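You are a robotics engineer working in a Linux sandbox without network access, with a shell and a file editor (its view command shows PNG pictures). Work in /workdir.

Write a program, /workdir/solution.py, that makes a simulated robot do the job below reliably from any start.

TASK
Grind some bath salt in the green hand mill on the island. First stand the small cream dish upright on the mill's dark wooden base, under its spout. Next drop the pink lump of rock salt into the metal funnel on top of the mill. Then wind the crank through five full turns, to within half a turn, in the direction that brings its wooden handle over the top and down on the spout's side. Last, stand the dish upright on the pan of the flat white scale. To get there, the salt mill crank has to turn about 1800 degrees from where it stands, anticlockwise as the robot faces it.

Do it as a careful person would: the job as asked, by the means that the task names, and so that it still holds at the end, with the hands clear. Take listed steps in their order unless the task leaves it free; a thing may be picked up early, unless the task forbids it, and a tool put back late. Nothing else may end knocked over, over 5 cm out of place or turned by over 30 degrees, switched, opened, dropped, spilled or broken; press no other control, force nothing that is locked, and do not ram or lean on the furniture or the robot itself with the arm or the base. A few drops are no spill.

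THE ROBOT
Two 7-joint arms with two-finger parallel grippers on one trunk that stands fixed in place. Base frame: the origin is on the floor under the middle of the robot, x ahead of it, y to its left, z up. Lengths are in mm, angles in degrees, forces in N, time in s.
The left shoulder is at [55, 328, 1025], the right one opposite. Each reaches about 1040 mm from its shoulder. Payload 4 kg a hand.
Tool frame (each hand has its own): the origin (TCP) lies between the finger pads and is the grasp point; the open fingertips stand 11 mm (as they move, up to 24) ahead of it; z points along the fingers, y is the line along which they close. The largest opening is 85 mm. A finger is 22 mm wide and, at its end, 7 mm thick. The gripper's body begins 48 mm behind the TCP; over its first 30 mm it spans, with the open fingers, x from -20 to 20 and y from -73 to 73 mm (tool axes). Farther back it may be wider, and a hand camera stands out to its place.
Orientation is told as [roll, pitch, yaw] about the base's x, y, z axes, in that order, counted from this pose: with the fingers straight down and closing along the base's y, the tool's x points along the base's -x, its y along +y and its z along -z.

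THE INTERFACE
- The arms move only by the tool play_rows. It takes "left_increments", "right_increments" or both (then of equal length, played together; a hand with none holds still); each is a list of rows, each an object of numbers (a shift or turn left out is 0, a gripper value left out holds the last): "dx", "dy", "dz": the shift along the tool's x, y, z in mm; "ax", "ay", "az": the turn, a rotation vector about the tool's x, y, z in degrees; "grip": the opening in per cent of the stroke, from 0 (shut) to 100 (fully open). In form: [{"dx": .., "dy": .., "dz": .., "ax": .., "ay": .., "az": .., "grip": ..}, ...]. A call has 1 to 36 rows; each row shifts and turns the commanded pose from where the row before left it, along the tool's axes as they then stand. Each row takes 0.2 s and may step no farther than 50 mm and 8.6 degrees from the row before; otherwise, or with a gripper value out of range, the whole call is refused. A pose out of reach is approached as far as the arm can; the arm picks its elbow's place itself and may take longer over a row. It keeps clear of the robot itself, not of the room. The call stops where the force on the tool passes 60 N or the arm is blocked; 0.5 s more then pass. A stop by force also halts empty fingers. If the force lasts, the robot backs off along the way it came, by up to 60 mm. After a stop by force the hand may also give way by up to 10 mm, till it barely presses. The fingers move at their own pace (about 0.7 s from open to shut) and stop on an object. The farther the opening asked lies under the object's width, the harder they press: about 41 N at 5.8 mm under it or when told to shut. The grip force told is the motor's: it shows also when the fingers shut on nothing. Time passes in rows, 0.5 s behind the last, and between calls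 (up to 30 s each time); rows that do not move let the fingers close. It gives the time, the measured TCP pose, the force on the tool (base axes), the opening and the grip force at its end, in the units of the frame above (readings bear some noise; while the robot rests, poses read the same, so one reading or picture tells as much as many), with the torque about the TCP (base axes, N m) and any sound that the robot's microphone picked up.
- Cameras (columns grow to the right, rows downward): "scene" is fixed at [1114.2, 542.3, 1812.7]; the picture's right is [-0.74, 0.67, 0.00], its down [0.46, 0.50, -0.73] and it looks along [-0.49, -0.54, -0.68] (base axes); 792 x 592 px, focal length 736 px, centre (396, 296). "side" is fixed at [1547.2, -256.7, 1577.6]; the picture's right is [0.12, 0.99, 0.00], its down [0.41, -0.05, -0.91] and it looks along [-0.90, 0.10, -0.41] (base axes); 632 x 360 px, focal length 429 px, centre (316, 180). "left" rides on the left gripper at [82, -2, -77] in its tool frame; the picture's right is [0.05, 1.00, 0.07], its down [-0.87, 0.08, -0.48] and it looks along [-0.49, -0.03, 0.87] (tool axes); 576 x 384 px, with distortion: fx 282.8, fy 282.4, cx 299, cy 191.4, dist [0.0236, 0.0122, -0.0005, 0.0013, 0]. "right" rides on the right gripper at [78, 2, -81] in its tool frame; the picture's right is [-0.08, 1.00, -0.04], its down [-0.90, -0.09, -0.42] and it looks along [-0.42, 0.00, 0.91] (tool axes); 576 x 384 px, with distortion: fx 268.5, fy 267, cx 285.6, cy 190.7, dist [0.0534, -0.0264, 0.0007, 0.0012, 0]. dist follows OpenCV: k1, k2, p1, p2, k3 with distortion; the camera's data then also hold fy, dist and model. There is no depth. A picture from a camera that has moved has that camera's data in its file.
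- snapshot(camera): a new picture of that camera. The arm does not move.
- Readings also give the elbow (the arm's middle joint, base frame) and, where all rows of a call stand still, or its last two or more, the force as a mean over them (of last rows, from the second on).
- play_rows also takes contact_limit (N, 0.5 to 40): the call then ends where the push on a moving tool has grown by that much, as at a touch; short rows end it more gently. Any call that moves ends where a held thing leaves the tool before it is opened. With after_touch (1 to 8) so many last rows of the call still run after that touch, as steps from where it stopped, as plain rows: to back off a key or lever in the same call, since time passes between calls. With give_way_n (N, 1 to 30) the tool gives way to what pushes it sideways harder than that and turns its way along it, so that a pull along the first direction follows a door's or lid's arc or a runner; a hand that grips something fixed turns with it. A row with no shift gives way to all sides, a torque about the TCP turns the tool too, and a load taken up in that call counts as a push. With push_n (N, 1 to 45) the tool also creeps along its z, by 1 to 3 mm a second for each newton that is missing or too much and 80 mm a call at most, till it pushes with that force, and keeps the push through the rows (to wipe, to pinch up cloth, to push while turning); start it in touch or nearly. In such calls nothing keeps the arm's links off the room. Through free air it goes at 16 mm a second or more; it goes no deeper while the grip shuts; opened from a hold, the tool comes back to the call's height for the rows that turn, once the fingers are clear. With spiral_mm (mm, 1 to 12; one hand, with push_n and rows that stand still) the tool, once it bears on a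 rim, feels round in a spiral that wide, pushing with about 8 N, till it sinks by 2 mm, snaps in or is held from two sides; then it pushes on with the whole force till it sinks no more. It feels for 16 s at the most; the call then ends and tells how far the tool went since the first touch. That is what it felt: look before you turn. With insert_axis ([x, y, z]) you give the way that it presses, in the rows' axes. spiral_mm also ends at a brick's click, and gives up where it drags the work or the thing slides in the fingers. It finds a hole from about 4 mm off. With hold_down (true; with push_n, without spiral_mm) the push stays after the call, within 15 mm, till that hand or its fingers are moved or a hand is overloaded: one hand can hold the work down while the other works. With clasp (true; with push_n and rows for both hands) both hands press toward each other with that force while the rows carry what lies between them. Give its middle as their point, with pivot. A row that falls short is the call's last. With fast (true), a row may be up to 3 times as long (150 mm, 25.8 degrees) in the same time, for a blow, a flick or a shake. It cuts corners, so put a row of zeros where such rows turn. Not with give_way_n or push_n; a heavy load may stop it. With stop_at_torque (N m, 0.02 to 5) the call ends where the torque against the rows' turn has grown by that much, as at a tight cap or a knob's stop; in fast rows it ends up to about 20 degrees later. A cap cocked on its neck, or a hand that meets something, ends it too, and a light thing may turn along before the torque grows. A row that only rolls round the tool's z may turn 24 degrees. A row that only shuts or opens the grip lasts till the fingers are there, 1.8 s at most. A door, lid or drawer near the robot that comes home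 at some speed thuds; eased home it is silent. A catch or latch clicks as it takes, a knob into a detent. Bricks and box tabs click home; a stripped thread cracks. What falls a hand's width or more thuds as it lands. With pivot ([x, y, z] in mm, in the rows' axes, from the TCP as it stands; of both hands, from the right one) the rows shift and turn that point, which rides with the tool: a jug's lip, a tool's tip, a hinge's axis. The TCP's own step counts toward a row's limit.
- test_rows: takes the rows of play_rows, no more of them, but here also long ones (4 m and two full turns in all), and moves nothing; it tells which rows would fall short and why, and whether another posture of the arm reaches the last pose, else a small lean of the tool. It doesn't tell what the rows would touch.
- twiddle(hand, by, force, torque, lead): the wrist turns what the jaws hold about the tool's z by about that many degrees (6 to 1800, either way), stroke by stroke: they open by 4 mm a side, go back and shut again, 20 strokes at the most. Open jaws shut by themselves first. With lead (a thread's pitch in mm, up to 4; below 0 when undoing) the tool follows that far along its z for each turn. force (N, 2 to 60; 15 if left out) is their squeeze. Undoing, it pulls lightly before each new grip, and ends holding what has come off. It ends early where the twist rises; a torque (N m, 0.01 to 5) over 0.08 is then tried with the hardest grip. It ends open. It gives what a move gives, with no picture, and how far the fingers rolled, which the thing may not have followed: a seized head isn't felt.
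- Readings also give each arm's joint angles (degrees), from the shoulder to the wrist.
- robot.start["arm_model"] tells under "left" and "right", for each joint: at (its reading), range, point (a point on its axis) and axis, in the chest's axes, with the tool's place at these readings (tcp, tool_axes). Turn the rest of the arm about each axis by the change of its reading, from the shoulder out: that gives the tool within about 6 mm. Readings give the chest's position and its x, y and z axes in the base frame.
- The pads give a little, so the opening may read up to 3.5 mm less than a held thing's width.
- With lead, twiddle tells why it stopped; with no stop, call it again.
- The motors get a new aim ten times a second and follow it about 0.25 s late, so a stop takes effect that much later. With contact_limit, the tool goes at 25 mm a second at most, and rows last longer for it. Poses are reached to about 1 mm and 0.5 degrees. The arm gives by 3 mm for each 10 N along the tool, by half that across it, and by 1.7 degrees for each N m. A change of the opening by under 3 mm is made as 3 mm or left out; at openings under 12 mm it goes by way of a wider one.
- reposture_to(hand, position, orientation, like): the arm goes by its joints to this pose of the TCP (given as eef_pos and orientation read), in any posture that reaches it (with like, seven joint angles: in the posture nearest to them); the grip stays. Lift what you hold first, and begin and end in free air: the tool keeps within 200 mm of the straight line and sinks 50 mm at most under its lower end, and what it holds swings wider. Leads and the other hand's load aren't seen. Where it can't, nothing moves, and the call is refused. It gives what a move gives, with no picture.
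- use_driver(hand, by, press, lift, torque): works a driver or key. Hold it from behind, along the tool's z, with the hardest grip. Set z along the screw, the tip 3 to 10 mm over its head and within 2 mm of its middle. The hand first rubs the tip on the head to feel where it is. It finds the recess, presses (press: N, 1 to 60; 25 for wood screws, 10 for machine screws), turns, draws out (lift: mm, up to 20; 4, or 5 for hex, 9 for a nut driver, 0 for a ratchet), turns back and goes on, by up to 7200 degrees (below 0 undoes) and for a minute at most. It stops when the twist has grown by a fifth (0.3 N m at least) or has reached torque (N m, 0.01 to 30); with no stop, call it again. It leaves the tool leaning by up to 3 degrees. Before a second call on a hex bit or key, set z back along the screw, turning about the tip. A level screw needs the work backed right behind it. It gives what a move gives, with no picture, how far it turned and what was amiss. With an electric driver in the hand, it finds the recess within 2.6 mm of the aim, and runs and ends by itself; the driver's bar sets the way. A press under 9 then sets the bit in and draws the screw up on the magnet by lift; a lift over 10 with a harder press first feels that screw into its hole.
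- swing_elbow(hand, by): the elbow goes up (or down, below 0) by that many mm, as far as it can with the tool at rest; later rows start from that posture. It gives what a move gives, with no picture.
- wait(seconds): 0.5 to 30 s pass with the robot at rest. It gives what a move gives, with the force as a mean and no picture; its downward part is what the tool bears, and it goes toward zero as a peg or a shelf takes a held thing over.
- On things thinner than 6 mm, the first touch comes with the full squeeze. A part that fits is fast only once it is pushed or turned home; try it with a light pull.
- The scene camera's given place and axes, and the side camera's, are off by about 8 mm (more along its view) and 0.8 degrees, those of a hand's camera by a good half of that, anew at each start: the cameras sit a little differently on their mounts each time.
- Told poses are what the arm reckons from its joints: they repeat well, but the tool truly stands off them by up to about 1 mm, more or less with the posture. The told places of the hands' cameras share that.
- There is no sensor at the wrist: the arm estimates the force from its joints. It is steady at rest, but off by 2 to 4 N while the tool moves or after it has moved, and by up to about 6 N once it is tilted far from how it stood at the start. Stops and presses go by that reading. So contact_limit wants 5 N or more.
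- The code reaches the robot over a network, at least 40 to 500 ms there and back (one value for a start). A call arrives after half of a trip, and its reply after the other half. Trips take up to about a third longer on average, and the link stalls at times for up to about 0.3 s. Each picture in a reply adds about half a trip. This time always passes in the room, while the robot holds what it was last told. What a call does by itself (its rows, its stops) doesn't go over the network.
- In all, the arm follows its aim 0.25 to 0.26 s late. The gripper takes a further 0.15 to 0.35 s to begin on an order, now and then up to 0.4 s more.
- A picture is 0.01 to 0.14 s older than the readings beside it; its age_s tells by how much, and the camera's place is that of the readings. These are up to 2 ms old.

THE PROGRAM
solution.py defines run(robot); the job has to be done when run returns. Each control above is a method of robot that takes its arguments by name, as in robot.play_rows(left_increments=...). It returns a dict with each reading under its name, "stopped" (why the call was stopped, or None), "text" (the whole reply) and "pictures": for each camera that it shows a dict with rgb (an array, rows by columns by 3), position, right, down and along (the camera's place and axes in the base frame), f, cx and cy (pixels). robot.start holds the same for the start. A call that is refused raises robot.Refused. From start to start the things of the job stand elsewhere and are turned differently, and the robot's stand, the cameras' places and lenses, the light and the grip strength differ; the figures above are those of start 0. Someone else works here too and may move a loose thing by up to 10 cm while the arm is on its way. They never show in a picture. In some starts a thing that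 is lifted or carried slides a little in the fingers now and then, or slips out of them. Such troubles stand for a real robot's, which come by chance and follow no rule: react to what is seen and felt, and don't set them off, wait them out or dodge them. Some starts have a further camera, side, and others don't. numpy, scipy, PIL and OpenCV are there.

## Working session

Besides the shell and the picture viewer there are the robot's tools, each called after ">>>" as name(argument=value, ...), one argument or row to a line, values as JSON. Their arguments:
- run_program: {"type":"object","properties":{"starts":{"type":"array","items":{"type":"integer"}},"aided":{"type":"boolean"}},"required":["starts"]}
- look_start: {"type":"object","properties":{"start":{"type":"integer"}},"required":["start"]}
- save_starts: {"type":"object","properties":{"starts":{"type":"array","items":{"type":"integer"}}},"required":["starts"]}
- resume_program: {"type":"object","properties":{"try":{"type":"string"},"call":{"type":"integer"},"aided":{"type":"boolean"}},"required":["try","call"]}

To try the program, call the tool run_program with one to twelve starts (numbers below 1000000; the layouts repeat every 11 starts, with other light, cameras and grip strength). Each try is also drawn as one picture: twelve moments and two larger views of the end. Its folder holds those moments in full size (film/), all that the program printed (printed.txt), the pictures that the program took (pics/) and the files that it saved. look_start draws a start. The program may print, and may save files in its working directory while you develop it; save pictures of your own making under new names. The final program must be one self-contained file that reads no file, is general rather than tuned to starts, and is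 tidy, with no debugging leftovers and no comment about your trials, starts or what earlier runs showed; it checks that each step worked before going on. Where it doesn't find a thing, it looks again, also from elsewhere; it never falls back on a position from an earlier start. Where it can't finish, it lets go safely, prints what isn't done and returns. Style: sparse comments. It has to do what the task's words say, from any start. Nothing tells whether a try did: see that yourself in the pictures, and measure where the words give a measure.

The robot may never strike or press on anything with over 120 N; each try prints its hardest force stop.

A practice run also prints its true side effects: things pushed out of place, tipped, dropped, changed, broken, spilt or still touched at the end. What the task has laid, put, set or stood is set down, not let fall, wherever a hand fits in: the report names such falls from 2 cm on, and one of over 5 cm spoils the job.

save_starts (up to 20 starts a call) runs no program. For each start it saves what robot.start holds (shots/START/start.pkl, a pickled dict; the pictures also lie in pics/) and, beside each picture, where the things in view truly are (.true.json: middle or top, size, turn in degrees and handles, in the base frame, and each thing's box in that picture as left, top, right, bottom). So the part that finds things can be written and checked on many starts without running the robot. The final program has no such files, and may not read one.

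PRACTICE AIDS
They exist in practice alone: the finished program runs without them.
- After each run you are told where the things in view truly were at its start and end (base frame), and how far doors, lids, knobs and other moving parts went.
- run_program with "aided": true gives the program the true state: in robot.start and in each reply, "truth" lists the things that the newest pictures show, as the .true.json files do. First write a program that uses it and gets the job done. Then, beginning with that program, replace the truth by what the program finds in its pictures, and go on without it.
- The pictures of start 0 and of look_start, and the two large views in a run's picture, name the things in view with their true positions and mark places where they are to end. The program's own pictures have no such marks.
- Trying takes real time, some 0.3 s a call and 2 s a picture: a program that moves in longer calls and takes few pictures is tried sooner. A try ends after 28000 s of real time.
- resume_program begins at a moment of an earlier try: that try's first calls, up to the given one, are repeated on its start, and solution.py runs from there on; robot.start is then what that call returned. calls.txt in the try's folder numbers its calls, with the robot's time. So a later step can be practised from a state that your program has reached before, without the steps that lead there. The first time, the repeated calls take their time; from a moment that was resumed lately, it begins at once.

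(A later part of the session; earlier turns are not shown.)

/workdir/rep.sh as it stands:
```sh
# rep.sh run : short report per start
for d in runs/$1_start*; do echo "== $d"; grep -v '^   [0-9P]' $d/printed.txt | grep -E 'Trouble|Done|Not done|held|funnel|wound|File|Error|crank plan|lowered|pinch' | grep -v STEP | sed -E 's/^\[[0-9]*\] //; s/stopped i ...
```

>>> run_program(
  starts=[36,38,39,40],
)

```text
start 36: the program ran to its end; ended at 787 s after 406 calls; force stops 0; side effects: none; picture: runs/014_start36/film.png
truly, at the start (base frame, mm): salt dish middle [542.0, -506.0, 911.0], turned 153.0 degrees; stand under the mill's chute top [722.0, -319.0, 907.0], turned 148.0 degrees; rock salt lump middle [452.0, -553.0, 901.0], turned -1.0 degrees; salt mill middle [699.0, -356.0, 1019.0], turned 148.0 degrees; salt mill crank middle [594.0, -336.0, 1118.0], turned to 0.0 degrees (shut 0.0, open 360.0); herb scale pan top [316.0, -969.0, 909.0], turned -129.0 degrees; resin tear middle [554.0, -653.0, 904.0], turned 53.0 degrees
truly, at the end (base frame, mm): salt dish middle [722.0, -318.0, 927.0], turned 152.0 degrees; stand under the mill's chute top [721.0, -319.0, 907.0], turned 148.0 degrees; rock salt lump middle [4244.0, 49365.0, -99999.0], turned 86.0 degrees; salt mill middle [699.0, -355.0, 1019.0], turned 148.0 degrees; salt mill crank middle [603.0, -322.0, 970.0], turned to 1246.5 degrees (shut 0.0, open 360.0); herb scale pan top [316.0, -969.0, 909.0], turned -129.0 degrees
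truly, parts that move: salt mill crank turns from 0 (shut) to 360 (open) degrees: 0 at the start, -0.1 to 1407.2 on the way, 1246.5 at the end; herb scale tare button slides from 0 (shut) to 2 (open) mm: -0 at the start, -0 to -0 on the way, -0 at the end; sachets drawer slides from 0 (shut) to 274 (open) mm: 0 at the start, 0 to 0 on the way, 0 at the end; labels drawer slides from 0 (shut) to 274 (open) mm: -0 at the start, -0 to -0 on the way, -0 at the end; salt drawer slides from 0 (shut) to 274 (open) mm: 0 at the start, 0 to 0 on the way, 0 at the end

start 38: the program ran to its end; ended at 593 s after 360 calls; force stops 0; side effects: none; picture: runs/014_start38/film.png
truly, at the start (base frame, mm): salt dish middle [541.0, -201.0, 921.0], turned -157.0 degrees; stand under the mill's chute top [715.0, -138.0, 916.0], turned -113.0 degrees; rock salt lump middle [627.0, -333.0, 910.0], turned 163.0 degrees; salt mill middle [755.0, -155.0, 1028.0], turned -113.0 degrees; salt mill crank middle [753.0, -262.0, 1127.0], turned to 0.0 degrees (shut 0.0, open 360.0); herb scale pan top [258.0, -710.0, 918.0], turned -135.0 degrees; granite pestle middle [272.0, -472.0, 918.0], turned 43.0 degrees; resin tear middle [551.0, -439.0, 913.0], turned 63.0 degrees; granite mortar middle [424.0, -578.0, 936.0], turned 45.0 degrees; resin tear middle [598.0, -433.0, 913.0], turned 32.0 degrees; lump tray middle [601.0, -458.0, 909.0], turned -173.0 degrees; resin tear middle [645.0, -426.0, 913.0], turned 37.0 degrees; herb scale middle [246.0, -697.0, 909.0], turned -135.0 degrees
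truly, at the end (base frame, mm): salt dish middle [719.0, -142.0, 937.0], turned -141.0 degrees; stand under the mill's chute top [719.0, -141.0, 916.0], turned -111.0 degrees; rock salt lump middle [9827.0, 48862.0, -99999.0], turned 81.0 degrees; salt mill middle [759.0, -157.0, 1028.0], turned -111.0 degrees; salt mill crank middle [746.0, -257.0, 979.0], turned to 1247.5 degrees (shut 0.0, open 360.0); herb scale pan top [258.0, -710.0, 918.0], turned -135.0 degrees; granite mortar middle [424.0, -578.0, 936.0], turned 45.0 degrees; granite pestle middle [272.0, -472.0, 918.0], turned 43.0 degrees; sachet sealer plug middle [335.0, -887.0, 1026.0], turned -135.0 degrees; herb drier plug middle [501.0, -842.0, 1026.0], turned 45.0 degrees; herb scale middle [246.0, -697.0, 909.0], turned -135.0 degrees
truly, parts that move: salt mill crank turns from 0 (shut) to 360 (open) degrees: 0 at the start, -0.7 to 1390.2 on the way, 1247.5 at the end; herb scale tare button slides from 0 (shut) to 2 (open) mm: -0 at the start, -0 to -0 on the way, -0 at the end; sachets drawer slides from 0 (shut) to 274 (open) mm: 0 at the start, 0 to 0 on the way, 0 at the end; salt drawer slides from 0 (shut) to 274 (open) mm: 0 at the start, 0 to 0 on the way, 0 at the end; labels drawer slides from 0 (shut) to 274 (open) mm: -0 at the start, -0 to -0 on the way, -0 at the end

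start 39: the program ran to its end; ended at 636 s after 302 calls; force stops 0; side effects: none; picture: runs/014_start39/film.png
truly, at the start (base frame, mm): salt dish middle [824.0, -6.0, 914.0], turned -180.0 degrees; stand under the mill's chute top [746.0, 271.0, 909.0], turned -167.0 degrees; rock salt lump middle [765.0, -174.0, 903.0], turned 180.0 degrees; salt mill middle [756.0, 229.0, 1021.0], turned -167.0 degrees; salt mill crank middle [669.0, 167.0, 1120.0], turned to 0.0 degrees (shut 0.0, open 360.0); herb scale pan top [907.0, -514.0, 911.0], turned -89.0 degrees; granite pestle middle [745.0, -340.0, 911.0], turned 89.0 degrees
truly, at the end (base frame, mm): salt dish middle [906.0, -513.0, 932.0], turned 139.0 degrees; stand under the mill's chute top [746.0, 270.0, 909.0], turned -167.0 degrees; rock salt lump middle [-28152.0, 40770.0, -99997.0], turned -119.0 degrees; salt mill middle [756.0, 228.0, 1021.0], turned -167.0 degrees; salt mill crank middle [667.0, 173.0, 1120.0], turned to 1805.4 degrees (shut 0.0, open 360.0); herb scale pan top [907.0, -514.0, 911.0], turned -89.0 degrees
truly, parts that move: salt mill crank turns from 0 (shut) to 360 (open) degrees: 0 at the start, 0 to 1805.4 on the way, 1805.4 at the end; herb scale tare button slides from 0 (shut) to 2 (open) mm: -0 at the start, -0 to -0 on the way, -0 at the end; sachets drawer slides from 0 (shut) to 274 (open) mm: 0 at the start, 0 to 0 on the way, 0 at the end; salt drawer slides from 0 (shut) to 274 (open) mm: 0 at the start, 0 to 0 on the way, 0 at the end; labels drawer slides from 0 (shut) to 274 (open) mm: -0 at the start, -0 to -0 on the way, -0 at the end; sealer arm turns from 0 (shut) to 20 (open) degrees: -0 at the start, -0 to -0 on the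 way, -0 at the end

start 40: the program ran to its end; ended at 810 s after 405 calls; force stops 0; side effects: none; picture: runs/014_start40/film.png
truly, at the start (base frame, mm): salt dish middle [542.0, -51.0, 912.0], turned 83.0 degrees; stand under the mill's chute top [561.0, 313.0, 908.0], turned -74.0 degrees; rock salt lump middle [672.0, 134.0, 902.0], turned -61.0 degrees; salt mill middle [602.0, 325.0, 1020.0], turned -74.0 degrees; salt mill crank middle [668.0, 241.0, 1119.0], turned to -0.0 degrees (shut 0.0, open 360.0); herb scale pan top [653.0, -410.0, 910.0], turned -97.0 degrees; granite pestle middle [515.0, -216.0, 910.0], turned 81.0 degrees; herb scale tare button middle [543.0, -452.0, 911.0], slid to -0.0 (shut 0.0, open 2.0); herb scale middle [635.0, -408.0, 901.0], turned -97.0 degrees; open tea sachet middle [474.0, -600.0, 897.0]; granite mortar middle [700.0, -204.0, 928.0], turned 83.0 degrees; open bath salt sachet middle [464.0, -679.0, 897.0]
truly, at the end (base frame, mm): salt dish middle [563.0, 314.0, 928.0], turned 82.0 degrees; stand under the mill's chute top [562.0, 313.0, 908.0], turned -73.0 degrees; rock salt lump middle [-22766.0, 44310.0, -100009.0], turned -97.0 degrees; salt mill middle [604.0, 325.0, 1020.0], turned -73.0 degrees; salt mill crank middle [653.0, 237.0, 971.0], turned to 1246.4 degrees (shut 0.0, open 360.0); herb scale pan top [653.0, -410.0, 910.0], turned -97.0 degrees; open tea sachet middle [474.0, -600.0, 897.0]; open bath salt sachet middle [464.0, -679.0, 897.0]
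truly, parts that move: salt mill crank turns from 0 (shut) to 360 (open) degrees: -0 at the start, -0.7 to 1422.2 on the way, 1246.4 at the end; herb scale tare button slides from 0 (shut) to 2 (open) mm: -0 at the start, -0 to -0 on the way, -0 at the end; sealer arm turns from 0 (shut) to 20 (open) degrees: -0 at the start, -0 to -0 on the way, -0 at the end; salt drawer slides from 0 (shut) to 274 (open) mm: 0 at the start, 0 to 0 on the way, 0 at the end; sachets drawer slides from 0 (shut) to 274 (open) mm: 0 at the start, 0 to 0 on the way, 0 at the end; labels drawer slides from 0 (shut) to 274 (open) mm: -0 at the start, -0 to -0 on the way, -0 at the end
```

```bash
cd /workdir && sh rep.sh 014 700; for s in 36 38 40; do grep -E 'stroke|Trouble' runs/014_start$s/printed.txt | grep -B2 'does not' | head -8 | sed -E 's/^\[[0-9]*\] *//' | tr '\n' ';'; echo; done
```

```text
== runs/014_start36
pinch right 8.6 lean 32;h 0.55 tilt 1.2;h 0.71 tilt 0.8;low -2. T;Trouble: the lump is no longer where it was.;funnel 0 -0.0;funnel 0 -0.0;funnel 369 0.12;wound 0;left [(4.7, 50, 75, 0, 12, 6)];right [(4, 50, 45, 0, 12, 6)];Trouble: the right hand does not hold what it should.;wound 1247;left [(5.1, 50, 75, 0, 12, 6)];right [(4, 50, 45, 0, 12, 6)];Trouble: the right hand does not hold what it should.;wound 1247;left [(5.1, 50, 75, 0, 12, 6)];right [(4, 50, 45, 0, 12, 6)];Trouble: the right hand does not hold what it should.;wound 1247;left [(5.1, 50, 75, 0, 12, 6)];right [(4, 50, 45, 0, 12, 6)];Trouble: the right hand does not hold what it should.;wound 1247;left [(5.1, 50, 75, 0, 12, 6)];ri

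== runs/014_start38
pinch right 7.5 lean 32;Trouble: the dish is no longer where it was.;pinch right 7.8 lean 32;h 0.67 tilt 0.7;h 0.63 tilt 0.0;low 0. T;funnel 413 0.1;wound 0;left [];right [(4.7, 40, 30, 0, 12, 6)];Trouble: the right hand does not hold what it should.;wound 1254;left [];right [(5, 40, 30, 0, 12, 6)];Trouble: the right hand does not hold what it should.;wound 1248;left [];right [(5, 40, 30, 0, 12, 6)];Trouble: the right hand does not hold what it should.;wound 1248;left [];right [(5, 40, 30, 0, 12, 6)];Trouble: the right hand does not hold what it should.;wound 1248;left [];right [(5, 40, 30, 0, 12, 6)];Trouble: the right hand does not hold what it should.;wound 1248;left [];right [(5, 40, 30,

== runs/014_start39
pinch left 8.7 lean 46;Trouble: the dish is no longer where it was.;pinch left 8.2 lean 32;h 0.63 tilt 1.4;h 0.71 tilt 1.5;low 1.3 T;funnel 241 0.08;wound 0;left [(3.9, 50, -15, 0, 12, 6)];right [(3.8, 40, -90, 180, 12, 6)];wound 1805;funnel 0 -0.02;funnel 0 -0.02;pinch right 13.3 lean 61;h 0.55 tilt 0.5;h 0.55 tilt 0.2;low -0.1 T;Done.;

== runs/014_start40
pinch left 7.7 lean 32;h 0.66 tilt 0.9;h 0.65 tilt 0.5;low 1.1 T;Trouble: the lump is no longer where it was.;funnel 0 -0.01;funnel 0 -0.01;funnel 548 0.12;wound 0;left [(4.4, 30, 60, 180, 12, 6)];right [(5.6, 40, 75, 0, 12, 6)];Trouble: the left hand does not hold what it should.;wound 1247;left [(4.4, 20, 60, 180, 12, 6)];right [(6.2, 40, 75, 0, 12, 6)];Trouble: the left hand does not hold what it should.;wound 1247;left [(4.4, 20, 60, 180, 12, 6)];right [(6.3, 40, 75, 0, 12, 6)];Trouble: the left hand does not hold what it should.;wound 1247;left [(4.4, 20, 60, 180, 12, 6)];right [(6.2, 40, 75, 0, 12, 6)];Trouble: the left hand does not hold what it should.;wound 1247;left [(4.4, 20, 60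, 

stroke 1361 235 0;stroke 1406 100 -0.0;Trouble: the right hand does not hold what it should.;--;stroke 1361 235 0;stroke 1406 100 0.6;Trouble: the right hand does not hold what it should.;--;
stroke 1165 235 0;stroke 1210 100 0.5;Trouble: the right hand does not hold what it should.;stroke 1345 235 0;stroke 1390 100 -0.0;Trouble: the right hand does not hold what it should.;--;stroke 1345 235 0;
stroke 1376 235 0;stroke 1421 100 0.3;Trouble: the left hand does not hold what it should.;--;stroke 1376 235 0;stroke 1421 100 -0.6;Trouble: the left hand does not hold what it should.;--;
```

```bash
cd /workdir && ls && wc -l src/*.py && cat src/f_job.py
```

```text
an1.py
build.sh
dev.py
devsol.py
ed.py
mock.py
mont.py
pics
pv.py
rect.py
rep.sh
runs
shots
sim.py
simall.sh
solution.py
src
start0
sv.py
sv2.py
t1.py
t10.py
t11.py
t12.py
t13.py
t14.py
t2.py
t3.py
t4.py
t5.py
t6.py
t7.py
t8.py
t9.py
tr.py
v
  119 src/a_head.py
  144 src/a_shapes.py
  291 src/b_arm.py
   44 src/base0.py
  144 src/c_view.py
  263 src/d_find.py
   25 src/dbg.py
   25 src/e1.py
   30 src/e2.py
   36 src/e3.py
   73 src/e4.py
   41 src/e5.py
  192 src/e_scene.py
  403 src/f_job.py
   12 src/kin0.py
   41 src/old_solids.py
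   15 src/resume.py
   10 src/x1.py
    6 src/x2.py
 1914 total
# ---------------------------------------------------------------- the job

TURNS = 5
BACK = shift(-55 * UP)
DOWN = make_pose(np.zeros(3), FINGERS_DOWN)
AZIMUTHS = turn(UP, np.arange(0, 360, 15))
DISH_OPENING, LUMP_OPENING, DROP_OPENING, HANDLE_OPENING = 32, 48, 38, 55
DISH_WIDTHS, LUMP_WIDTHS, HANDLE_WIDTHS = (2, 14), (14, 36), (18, 28)
PINCH_FROM, REGRIP, PINCH_TO = 55, 100, 145  # the crank's angle against the fingers, in each half turn
DISH_BALLS = np.array([(*place, 12) for radius, z in ((37, 29), (23, 12))
                       for place in radius * heading(np.arange(0, 360, 36)) + z * UP])
LUMP_HOLD = Hold(26, shift(16 * UP), np.array([[0, 0, 0, 14.0]]))


def rim_pinch(lean, flip):
    """The tool in the dish's frame, with one finger inside its flared wall and one outside."""
    wall = shift([43.5, 0, 33]) @ turn([0, 1, 0], 12) @ turn(UP, -90) @ DOWN
    return wall @ turn([0, 1, 0], lean) @ turn(UP, flip) @ shift(-12 * UP)


LEANS, FLIPS = combinations(range(-60, 61, 15), (0, 180))
PINCHES = rim_pinch(LEANS, FLIPS)


class Job:
    def __init__(self, robot):
        self.driver = Driver(robot)
        self.scene = Scene(self.driver)
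        self.engaged = None
        self.carrying = False
        self.wound = None

    def reach_cost(self, hand, poses, solids, opening):
        """Joints a little back from each pose, and the cost of going in from there."""
        joints, cost = self.driver.strain(hand, poses @ BACK, solids, opening)
        return joints, np.maximum(cost, self.driver.strain(hand, poses, solids, opening)[1])

    def come_to(self, hand, joints, opening):
        self.driver.grip(hand, opening)
        self.driver.go(hand, joints, self.scene.solids())
        return [self.scene.snap(hand)]

    def seize(self, hand, pose, squeeze, widths):
        """Goes in along the fingers, shuts them and checks that they hold something of that width."""
        driver = self.driver
        driver.move(hand, [pose @ BACK])
        self.engaged = hand
        if driver.try_move(hand, [pose], 5, contact_limit=10):
            if norm(place_of(driver.pose(hand) - pose)) > 4:
                raise Trouble("the fingers met something on their way in")
            driver.move(hand, [driver.pose(hand) @ shift(-2 * UP)])
        driver.grip(hand, squeeze)
        self.check_hold(hand, widths)

    def check_hold(self, hand, widths):
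        if not widths[0] < self.driver.opening(hand) < widths[1]:
            raise Trouble(f"the {hand} hand does not hold what it should")

    def release(self, hand, opening):
        self.driver.grip(hand, opening)
        self.engaged, self.carrying = None, False
        self.driver.move(hand, [self.driver.pose(hand) @ BACK], 12)

    def lift(self, hand, height):
        self.carrying = True
        self.driver.move(hand, [shift(height * UP) @ self.driver.pose(hand)], 8)

    def carry(self, hand, path, thing, hold):
        if path is None:
            raise NoWay("there is no clear way for the load")
        try:
            self.driver.run_along(hand, path, 25)
        finally:
            thing.pose = self.driver.pose(hand) @ hold.pose

    def lower(self, hand, pose):
        """Lowers the load till it is borne, which should be at that pose."""
        for limit in (5, 6, 8):
            touched = self.driver.try_move(hand, [shift(-7 * UP) @ pose], 1.5, contact_limit=limit)
            if not touched or place_of(self.driver.pose(hand) - pose)[2] < 4:
                break
        dbg('lowered', place_of(self.driver.pose(hand) - pose), touched)  #DBG

    def carry_path(self, hand, joints, hold, goals, solids):
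        paths = (self.driver.carry_path(hand, joints, hold, goal, solids, self.scene.worktop) for goal in goals)
        return next((path for path in paths if path is not None), None)

    # The dish

    def pinch_costs(self, hand, place, solids):
        poses = shift(place) @ AZIMUTHS[:, None] @ PINCHES
        joints, cost = self.reach_cost(hand, poses, solids, DISH_OPENING)
        return joints, cost + (LEANS / 35) ** 2 - poses[..., 2, 0]

    def dish_path(self, hand, joints, hold, goal, solids):
        ends = shift(goal) @ AZIMUTHS
        cost = self.reach_cost(hand, ends @ np.linalg.inv(hold.pose), solids, DISH_OPENING)[1]
        origin = self.driver.arms[hand].forward(joints)[0] @ hold.pose
        cost = cost + norm(rotation_vector(ends @ np.linalg.inv(origin))) / 60
        return self.carry_path(hand, joints, hold, [shift(18 * UP) @ ends[i] for i in ranked(cost, 3)[::2]], solids)

    def plan_pinch(self, place, goal):
        """A hand, its joints and its pose in the dish's frame with which it can take the dish to the goal."""
        solids, options = self.scene.solids(self.scene.dish), []
        swing = norm(rotation_vector(AZIMUTHS[:, None] @ np.linalg.inv(AZIMUTHS)))
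        for hand in HANDS:
            joints, here = self.pinch_costs(hand, place, solids)
            cost = here + (self.pinch_costs(hand, goal, solids)[1] + swing[..., None] / 60).min(1)
            options += [(cost[i], hand, joints[i], AZIMUTHS[i[0]] @ PINCHES[i[1]]) for i in ranked(cost, 16)[::4]]
        for cost, hand, joints, pinch in sorted(options, key=lambda option: option[0]):
            lifted = self.driver.arms[hand].follow(joints, shift(place + 22 * UP) @ pinch)[0]
            if self.dish_path(hand, lifted, Hold(6, np.linalg.inv(pinch), DISH_BALLS), goal, solids) is not None:
                dbg('pinch', hand, round(cost, 1), 'lean', round(180 - tilt_of(pinch)))  #DBG
                return hand, joints, pinch
        return None

    def plan_halfway(self, goal):
        """A place where the dish can stand between two grips, and the plan to get it there."""
        for place in self.scene.free_places(self.scene.dish):
            plan = self.plan_pinch(place, goal) and self.plan_pinch(self.scene.dish.place, place)
            if plan:
                return place, plan
        raise Trouble("neither hand can take the dish there")

    def held_dish(self, hand, pose):
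        """Measures how the dish sits in the hand, given how it sat before."""
        view, tool = self.scene.snap(hand), self.driver.pose(hand)
        self.check_hold(hand, DISH_WIDTHS)
        expected = self.scene.dish.moved(tool @ pose)
        self.scene.dish = find_held_dish(view, expected, tool) or expected
        return Hold(6, np.linalg.inv(tool) @ self.scene.dish.pose, DISH_BALLS)

    def move_dish(self, goal, still_there):
        """Takes the dish to the goal, or to a place on the way; still_there tells from views where the goal now is."""
        driver, scene = self.driver, self.scene
        planned = scene.dish.place
        plan = direct = self.plan_pinch(planned, goal)
        if not direct:
            goal, plan = self.plan_halfway(goal)
        hand, joints, pinch = plan
        views = self.come_to(hand, joints, DISH_OPENING)
        if not scene.spot_dish(views, scene.ground(planned, 130)) or norm(scene.dish.place - planned) > 8:
            raise Trouble("the dish is no longer where it was")
        self.seize(hand, shift(scene.dish.place) @ pinch, 0, DISH_WIDTHS)
        self.lift(hand, 22)
        hold, aim = self.held_dish(hand, np.linalg.inv(pinch)), planned
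        while norm(goal - aim) > 6:
            aim, path = goal, self.dish_path(hand, driver.joints(hand), hold, goal, scene.solids(scene.dish))
            self.carry(hand, path, scene.dish, hold)
            hold = self.held_dish(hand, hold.pose)
            goal = still_there(scene.views[-1:]) if direct else goal
        standing = shift(goal) @ turn(UP, bearing(scene.dish.pose[:3, 0]))
        driver.move(hand, [shift(10 * UP) @ standing @ np.linalg.inv(hold.pose)], 8, 3)
        self.lower(hand, standing @ np.linalg.inv(hold.pose))
        self.release(hand, DISH_OPENING)
        scene.dish.pose = standing
        if not scene.spot_dish([scene.snap(hand)], scene.ground(goal, 40)):
            scene.locate_dish()

    def stand_dish(self, place_in, tolerance):
        for _ in range(4):
            goal = place_in(self.scene.views[-1:])
            if norm(self.scene.dish.place - goal) < tolerance:
                return
            self.move_dish(goal, place_in)
        raise Trouble("the dish does not come to stand in its place")

    # The lump

    def best_reaches(self, hand, poses, solids, opening, extra):
        """The cost, the joints and the pose of those poses that suit the hand best."""
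        joints, cost = self.reach_cost(hand, poses, solids, opening)
        return [((cost + extra)[i], joints[i], poses[i]) for i in ranked(cost + extra, 60)]

    def lump_picks(self, hand):
        azimuth, lean = combinations(range(0, 360, 15), range(-50, 51, 10))
        poses = (shift(self.scene.lump.place + np.outer(np.abs(lean) / 10, UP)) @ turn(UP, azimuth)
                 @ turn([0, 1, 0], lean) @ DOWN @ shift(-17 * UP))
        return self.best_reaches(hand, poses, self.scene.solids(self.scene.lump), LUMP_OPENING, np.abs(lean) / 5)

    def around_funnel(self):
        scene = self.scene
        return scene.solids(scene.lump, scene.mill) + [Thing([BASE, funnel_wall, *HOUSING], scene.mill.pose, size=scene.mill.size)]

    def lump_drops(self, hand):
        azimuth, lean, roll, height = combinations(range(0, 360, 30), range(5, 56, 10), range(-90, 91, 45), (-28, -18, -8))
        poses = (shift(self.scene.mill.at(FUNNEL.b + np.outer(height, UP))) @ turn(UP, azimuth) @ turn([0, 1, 0], lean)
                 @ DOWN @ turn(UP, roll) @ np.linalg.inv(LUMP_HOLD.pose))
        return self.best_reaches(hand, poses, self.around_funnel(), DROP_OPENING, lean / 15 + height / 2)

    def bring_into_funnel(self, hand):
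        driver, scene = self.driver, self.scene
        aim = scene.lump.place
        while norm(scene.mill.at(FUNNEL.b) - aim) > 6:
            aim, joints = scene.mill.at(FUNNEL.b), driver.joints(hand)
            drops = sorted(self.lump_drops(hand), key=lambda drop: drop[0] + np.abs(drop[1] - joints).max() / 60)
            ends = [pose @ BACK @ LUMP_HOLD.pose for _, _, pose in drops[:12:3]]
            self.carry(hand, self.carry_path(hand, joints, LUMP_HOLD, ends, self.around_funnel()), scene.lump, LUMP_HOLD)
            scene.spot_mill([scene.snap(hand)])
            self.check_hold(hand, LUMP_WIDTHS)
        driver.try_move(hand, [driver.pose(hand) @ np.linalg.inv(BACK)], 5, contact_limit=8)

    def set_lump_halfway(self, hand):
        driver, scene = self.driver, self.scene
        axes = driver.pose(hand)[:3, :3]
        ends = [make_pose(place + 35 * UP, axes) for place in scene.free_places(scene.lump)]
        path = self.carry_path(hand, driver.joints(hand), LUMP_HOLD, ends, scene.solids(scene.lump))
        self.carry(hand, path, scene.lump, LUMP_HOLD)
        self.lower(hand, shift(-25 * UP) @ path[-1])

    def move_lump(self):
        """Drops the lump into the funnel, or leaves it for the other hand; tells whether it was dropped."""
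        scene = self.scene
        planned = scene.lump.place
        drops = {hand: drop[0] for hand in HANDS for drop in self.lump_drops(hand)[:1]}
        options = [(cost + drops.get(hand, 100), hand, joints, pose)
                   for hand in HANDS for cost, joints, pose in self.lump_picks(hand)[:1]]
        if not (options and drops):
            raise Trouble("neither hand can take the lump to the funnel")
        _, hand, joints, pose = min(options, key=lambda option: option[0])
        views = self.come_to(hand, joints, LUMP_OPENING)
        if not scene.spot_lump(views, scene.ground(planned, 130)) or norm(scene.lump.place - planned) > 10:
            raise Trouble("the lump is no longer where it was")
        self.seize(hand, shift(scene.lump.place - planned) @ pose, 10, LUMP_WIDTHS)
        self.lift(hand, 30)
        self.check_hold(hand, LUMP_WIDTHS)
        if hand in drops:
            self.bring_into_funnel(hand)
        else:
            self.set_lump_halfway(hand)
        self.release(hand, DROP_OPENING)
        return hand in drops

    # The crank

    def round_crank(self, grip, angles):
        """Tool poses that keep a grip on the handle as the crank turns on by these angles."""
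        return shift(self.scene.crank.at(apply(turn([1, 0, 0], angles), [HANDLE.b])[..., 0, :])) @ grip

    def plan_crank(self):
        """A hand, its joints and a grip with which it can follow the handle all the way round."""
        scene, options = self.scene, []
        lean, roll, flip, inward, ahead = combinations(range(10, 91, 10), range(-105, 106, 15), (0, 180), (12, 24), (6, 12))
        grips = (make_pose(np.zeros(3), scene.mill.pose[:3, :3]) @ shift(np.outer(-inward, [1, 0, 0]))
                 @ turn([1, 0, 0], roll) @ turn([0, 1, 0], lean) @ DOWN @ turn(UP, flip) @ shift(np.outer(-ahead, UP)))
        pad_left = (fingertip(22) - ahead) * np.cos(np.radians(lean)) + 11 * np.sin(np.radians(lean)) - 5
        solids = scene.solids(scene.crank) + [Thing([Cone([65, 0, 0], [75, 0, 0], THROW + 6)], scene.crank.pose)]
        for hand in HANDS:
            joints, cost = self.reach_cost(hand, self.round_crank(grips, 0), solids, HANDLE_OPENING)
            for angle in range(0, 360, 20):
                fine = np.isfinite(cost)
                there, strain = self.driver.strain(hand, self.round_crank(grips[fine], angle), solids, 27)
                straight_wrist = 4 * np.exp(-(there[:, 5] / 25) ** 2)
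                cost[fine] = np.maximum(cost[fine], strain + straight_wrist)
            cost += 40 / pad_left - inward / 40 - 0.5 * grips[:, 2, 0]
            options += [(cost[i], hand, joints[i], grips[i]) for i in ranked(cost, 1)]
            dbg('crank plan', hand, [(round(cost[i], 1), lean[i], roll[i], flip[i], inward[i], ahead[i]) for i in ranked(cost, 1)])  #DBG
        if not options:
            raise Trouble("neither hand can follow the crank round")
        return min(options, key=lambda option: option[0])[1:]

    def pinched_stroke(self, hand, poses, width):
        """Pinches the handle and leads it through the poses, giving way along the crank; returns the last aim."""
        driver, hub = self.driver, self.scene.crank.pose
        spokes = unit((place_of(poses - poses[0]) + THROW * hub[:3, 2]))
        driver.grip(hand, width - 2.5)
        aim = poses[0]
        for i in range(0, len(poses) - 1, 2):
            self.check_hold(hand, (width - 1.5, width + 3))
            poses = shift(place_of(driver.pose(hand) - poses[i]) @ spokes[i] * spokes[i]) @ poses
            dbg('   give', place_of(driver.pose(hand) - aim) @ np.array([hub[:3, 0], np.cross(spokes[i], hub[:3, 0]), spokes[i]]).T)  #DBG
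            stopped = driver.try_move(hand, poses[i + 1:i + 3], origin=aim)
            aim = driver.pose(hand) if stopped else poses[i + 2]
            # The handle's turning in the fingers can be mistaken for its loss.
            if stopped and "left the tool" not in stopped or norm(place_of(driver.pose(hand) - aim)) > 15:
                raise Trouble("the crank does not follow the hand")
        self.check_hold(hand, (width - 1.5, width + 3))
        return aim

    def wind(self):
        """Slack fingers push the handle where it moves across them. Where it moves along them they pinch it,
        in short strokes, because it turns with the crank and so rolls along their pads."""
        driver, scene, crank = self.driver, self.scene, self.scene.crank
        hand, joints, grip = self.plan_crank()
        planned = scene.mill.at(SHAFT + HANDLE.b)
        scene.spot_mill(self.come_to(hand, joints, HANDLE_OPENING))
        if norm(scene.mill.at(SHAFT + HANDLE.b) - planned) > 12:
            raise Trouble("the mill is no longer where it was")
        aim, across = self.round_crank(grip, 0), grip[:3, 1]
        along = np.cross(crank.pose[:3, 0], across)
        self.seize(hand, aim, 17, HANDLE_WIDTHS)
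        width = driver.opening(hand)
        while self.wound < 360 * TURNS:
            _, y, z = along @ crank.pose[:3, :3]
            phase = math.degrees(math.atan2(y, z)) % 180
            end = next(end for end in (PINCH_FROM, REGRIP, PINCH_TO, PINCH_FROM + 180) if end > phase + 5)
            angles = np.linspace(0, min(end - phase, 360 * TURNS + 5 - self.wound), 7)
            poses = self.round_crank(grip, angles)
            if driver.opening(hand) < width + 3:
                driver.grip(hand, width + 4)
            if PINCH_FROM < end <= PINCH_TO:
                poses = shift(np.outer(np.sign(y) * width / 2 * np.radians(angles.mean() - angles), along)) @ poses
                driver.move(hand, poses[:1], 5, origin=aim)
                aim = self.pinched_stroke(hand, poses, width)
            else:
                driver.move(hand, poses, origin=aim)
                aim = poses[-1]
            felt = place_of(driver.pose(hand) - poses[-1]) @ across if end == REGRIP else 0
            crank.pose = shift(0.6 * felt * across) @ crank.pose @ turn([1, 0, 0], angles[-1])
            self.wound += angles[-1]
            dbg('   stroke', round(self.wound), end, round(felt, 1))  #DBG
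        self.release(hand, HANDLE_OPENING)

    # The steps; each checks its outcome, and can be taken up again after trouble.

    def survey(self, again):
        self.scene = Scene(self.driver)
        for hand, side in zip(HANDS, (1, -1)):
            if not again:
                raised = shift(50 * UP) @ self.driver.pose(hand)
                self.driver.try_move(hand, [raised, shift([330, 335 * side, max(1240, raised[2, 3])]) @ DOWN])
                self.driver.repose(hand, self.driver.arms[hand].posture(0, -8, 70, 88))
            self.driver.grip(hand, STROKE)
        self.scene.explore()

    def dish_under_spout(self, again):
        if again:
            self.scene.locate_dish()
        self.stand_dish(self.scene.under_spout, 10)

    def lump_in_funnel(self, again):
        scene = self.scene
        if not (again and scene.lump_is_in()):
            if again:
                scene.locate_lump()
            if not (self.move_lump() and scene.lump_is_in()):
                raise Trouble("the lump is not in the funnel yet")
        scene.lump = None

    def count_turns(self):
        """Corrects the count by how the crank is seen to stand."""
        scene = self.scene
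        reckoned = bearing(scene.crank.pose[2, 1:3])
        scene.locate_mill()
        self.wound = 0.0 if self.wound is None else self.wound + wrap(reckoned - bearing(scene.crank.pose[2, 1:3]))
        dbg('wound', self.wound)  #DBG
        return self.wound / 360

    def five_turns(self, again):
        if self.count_turns() < TURNS - 0.1:
            if not self.scene.spot_dish(self.scene.views[-2:], self.scene.ground(self.scene.mill.at(STAND), 40)):
                self.scene.locate_dish()
            self.stand_dish(self.scene.under_spout, 15)
            self.wind()
            if self.count_turns() < TURNS - 0.1:
                raise Trouble("the crank has not gone all the way")

    def dish_on_scale(self, again):
        self.scene.lump_is_in()  #DBG
        self.scene.locate_scale()
        self.scene.locate_dish()
        self.stand_dish(self.scene.on_pan, 20)

    def let_go(self):
        """Sets down whatever is still carried, opens the hand and draws it back."""
        driver, hand = self.driver, self.engaged
        if not hand:
            return
        if self.carrying and driver.opening(hand) > 2 and driver.state[f"{hand}_gripper_force"] > 5:
            height = self.scene.worktop.local(place_of(driver.pose(hand)))[2]
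            driver.try_move(hand, [shift(-height * UP) @ driver.pose(hand)], 2.5, contact_limit=6)
        self.release(hand, driver.opening(hand) + 26)

    def stand_clear(self, again):
        for hand in sorted(HANDS, key=lambda hand: self.driver.pose(hand)[2, 3]):
            self.driver.park(hand, self.scene.solids())

    def achieve(self, step, attempts):
        for attempt in range(attempts):
            try:
                self.let_go()
                dbg('STEP', step.__name__, attempt)  #DBG
                step(attempt > 0)
                return True
            except (Trouble, self.driver.robot.Refused) as trouble:
                print(f"Trouble: {trouble}.")
            except Exception:  #DBG
                import traceback; print('Trouble', traceback.format_exc()); return False  #DBG
        return False


def run(robot):
    job = Job(robot)
    steps = [(job.survey, 2, "finding the things"),
             (job.dish_under_spout, 6, "standing the dish under the spout"),
             (job.lump_in_funnel, 6, "dropping the lump into the funnel"),
             (job.five_turns, 6, "winding the crank through five turns"),
             (job.dish_on_scale, 6, "standing the dish on the scale")]
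    while steps and job.achieve(*steps[0][:2]):
        steps.pop(0)
    undone = [name for _, _, name in steps] + ([] if job.achieve(job.stand_clear, 3) else ["taking the arms back"])
    print(f"Not done: {'; '.join(undone)}." if undone else "Done.")
    dbg_end(job)  #DBG
```

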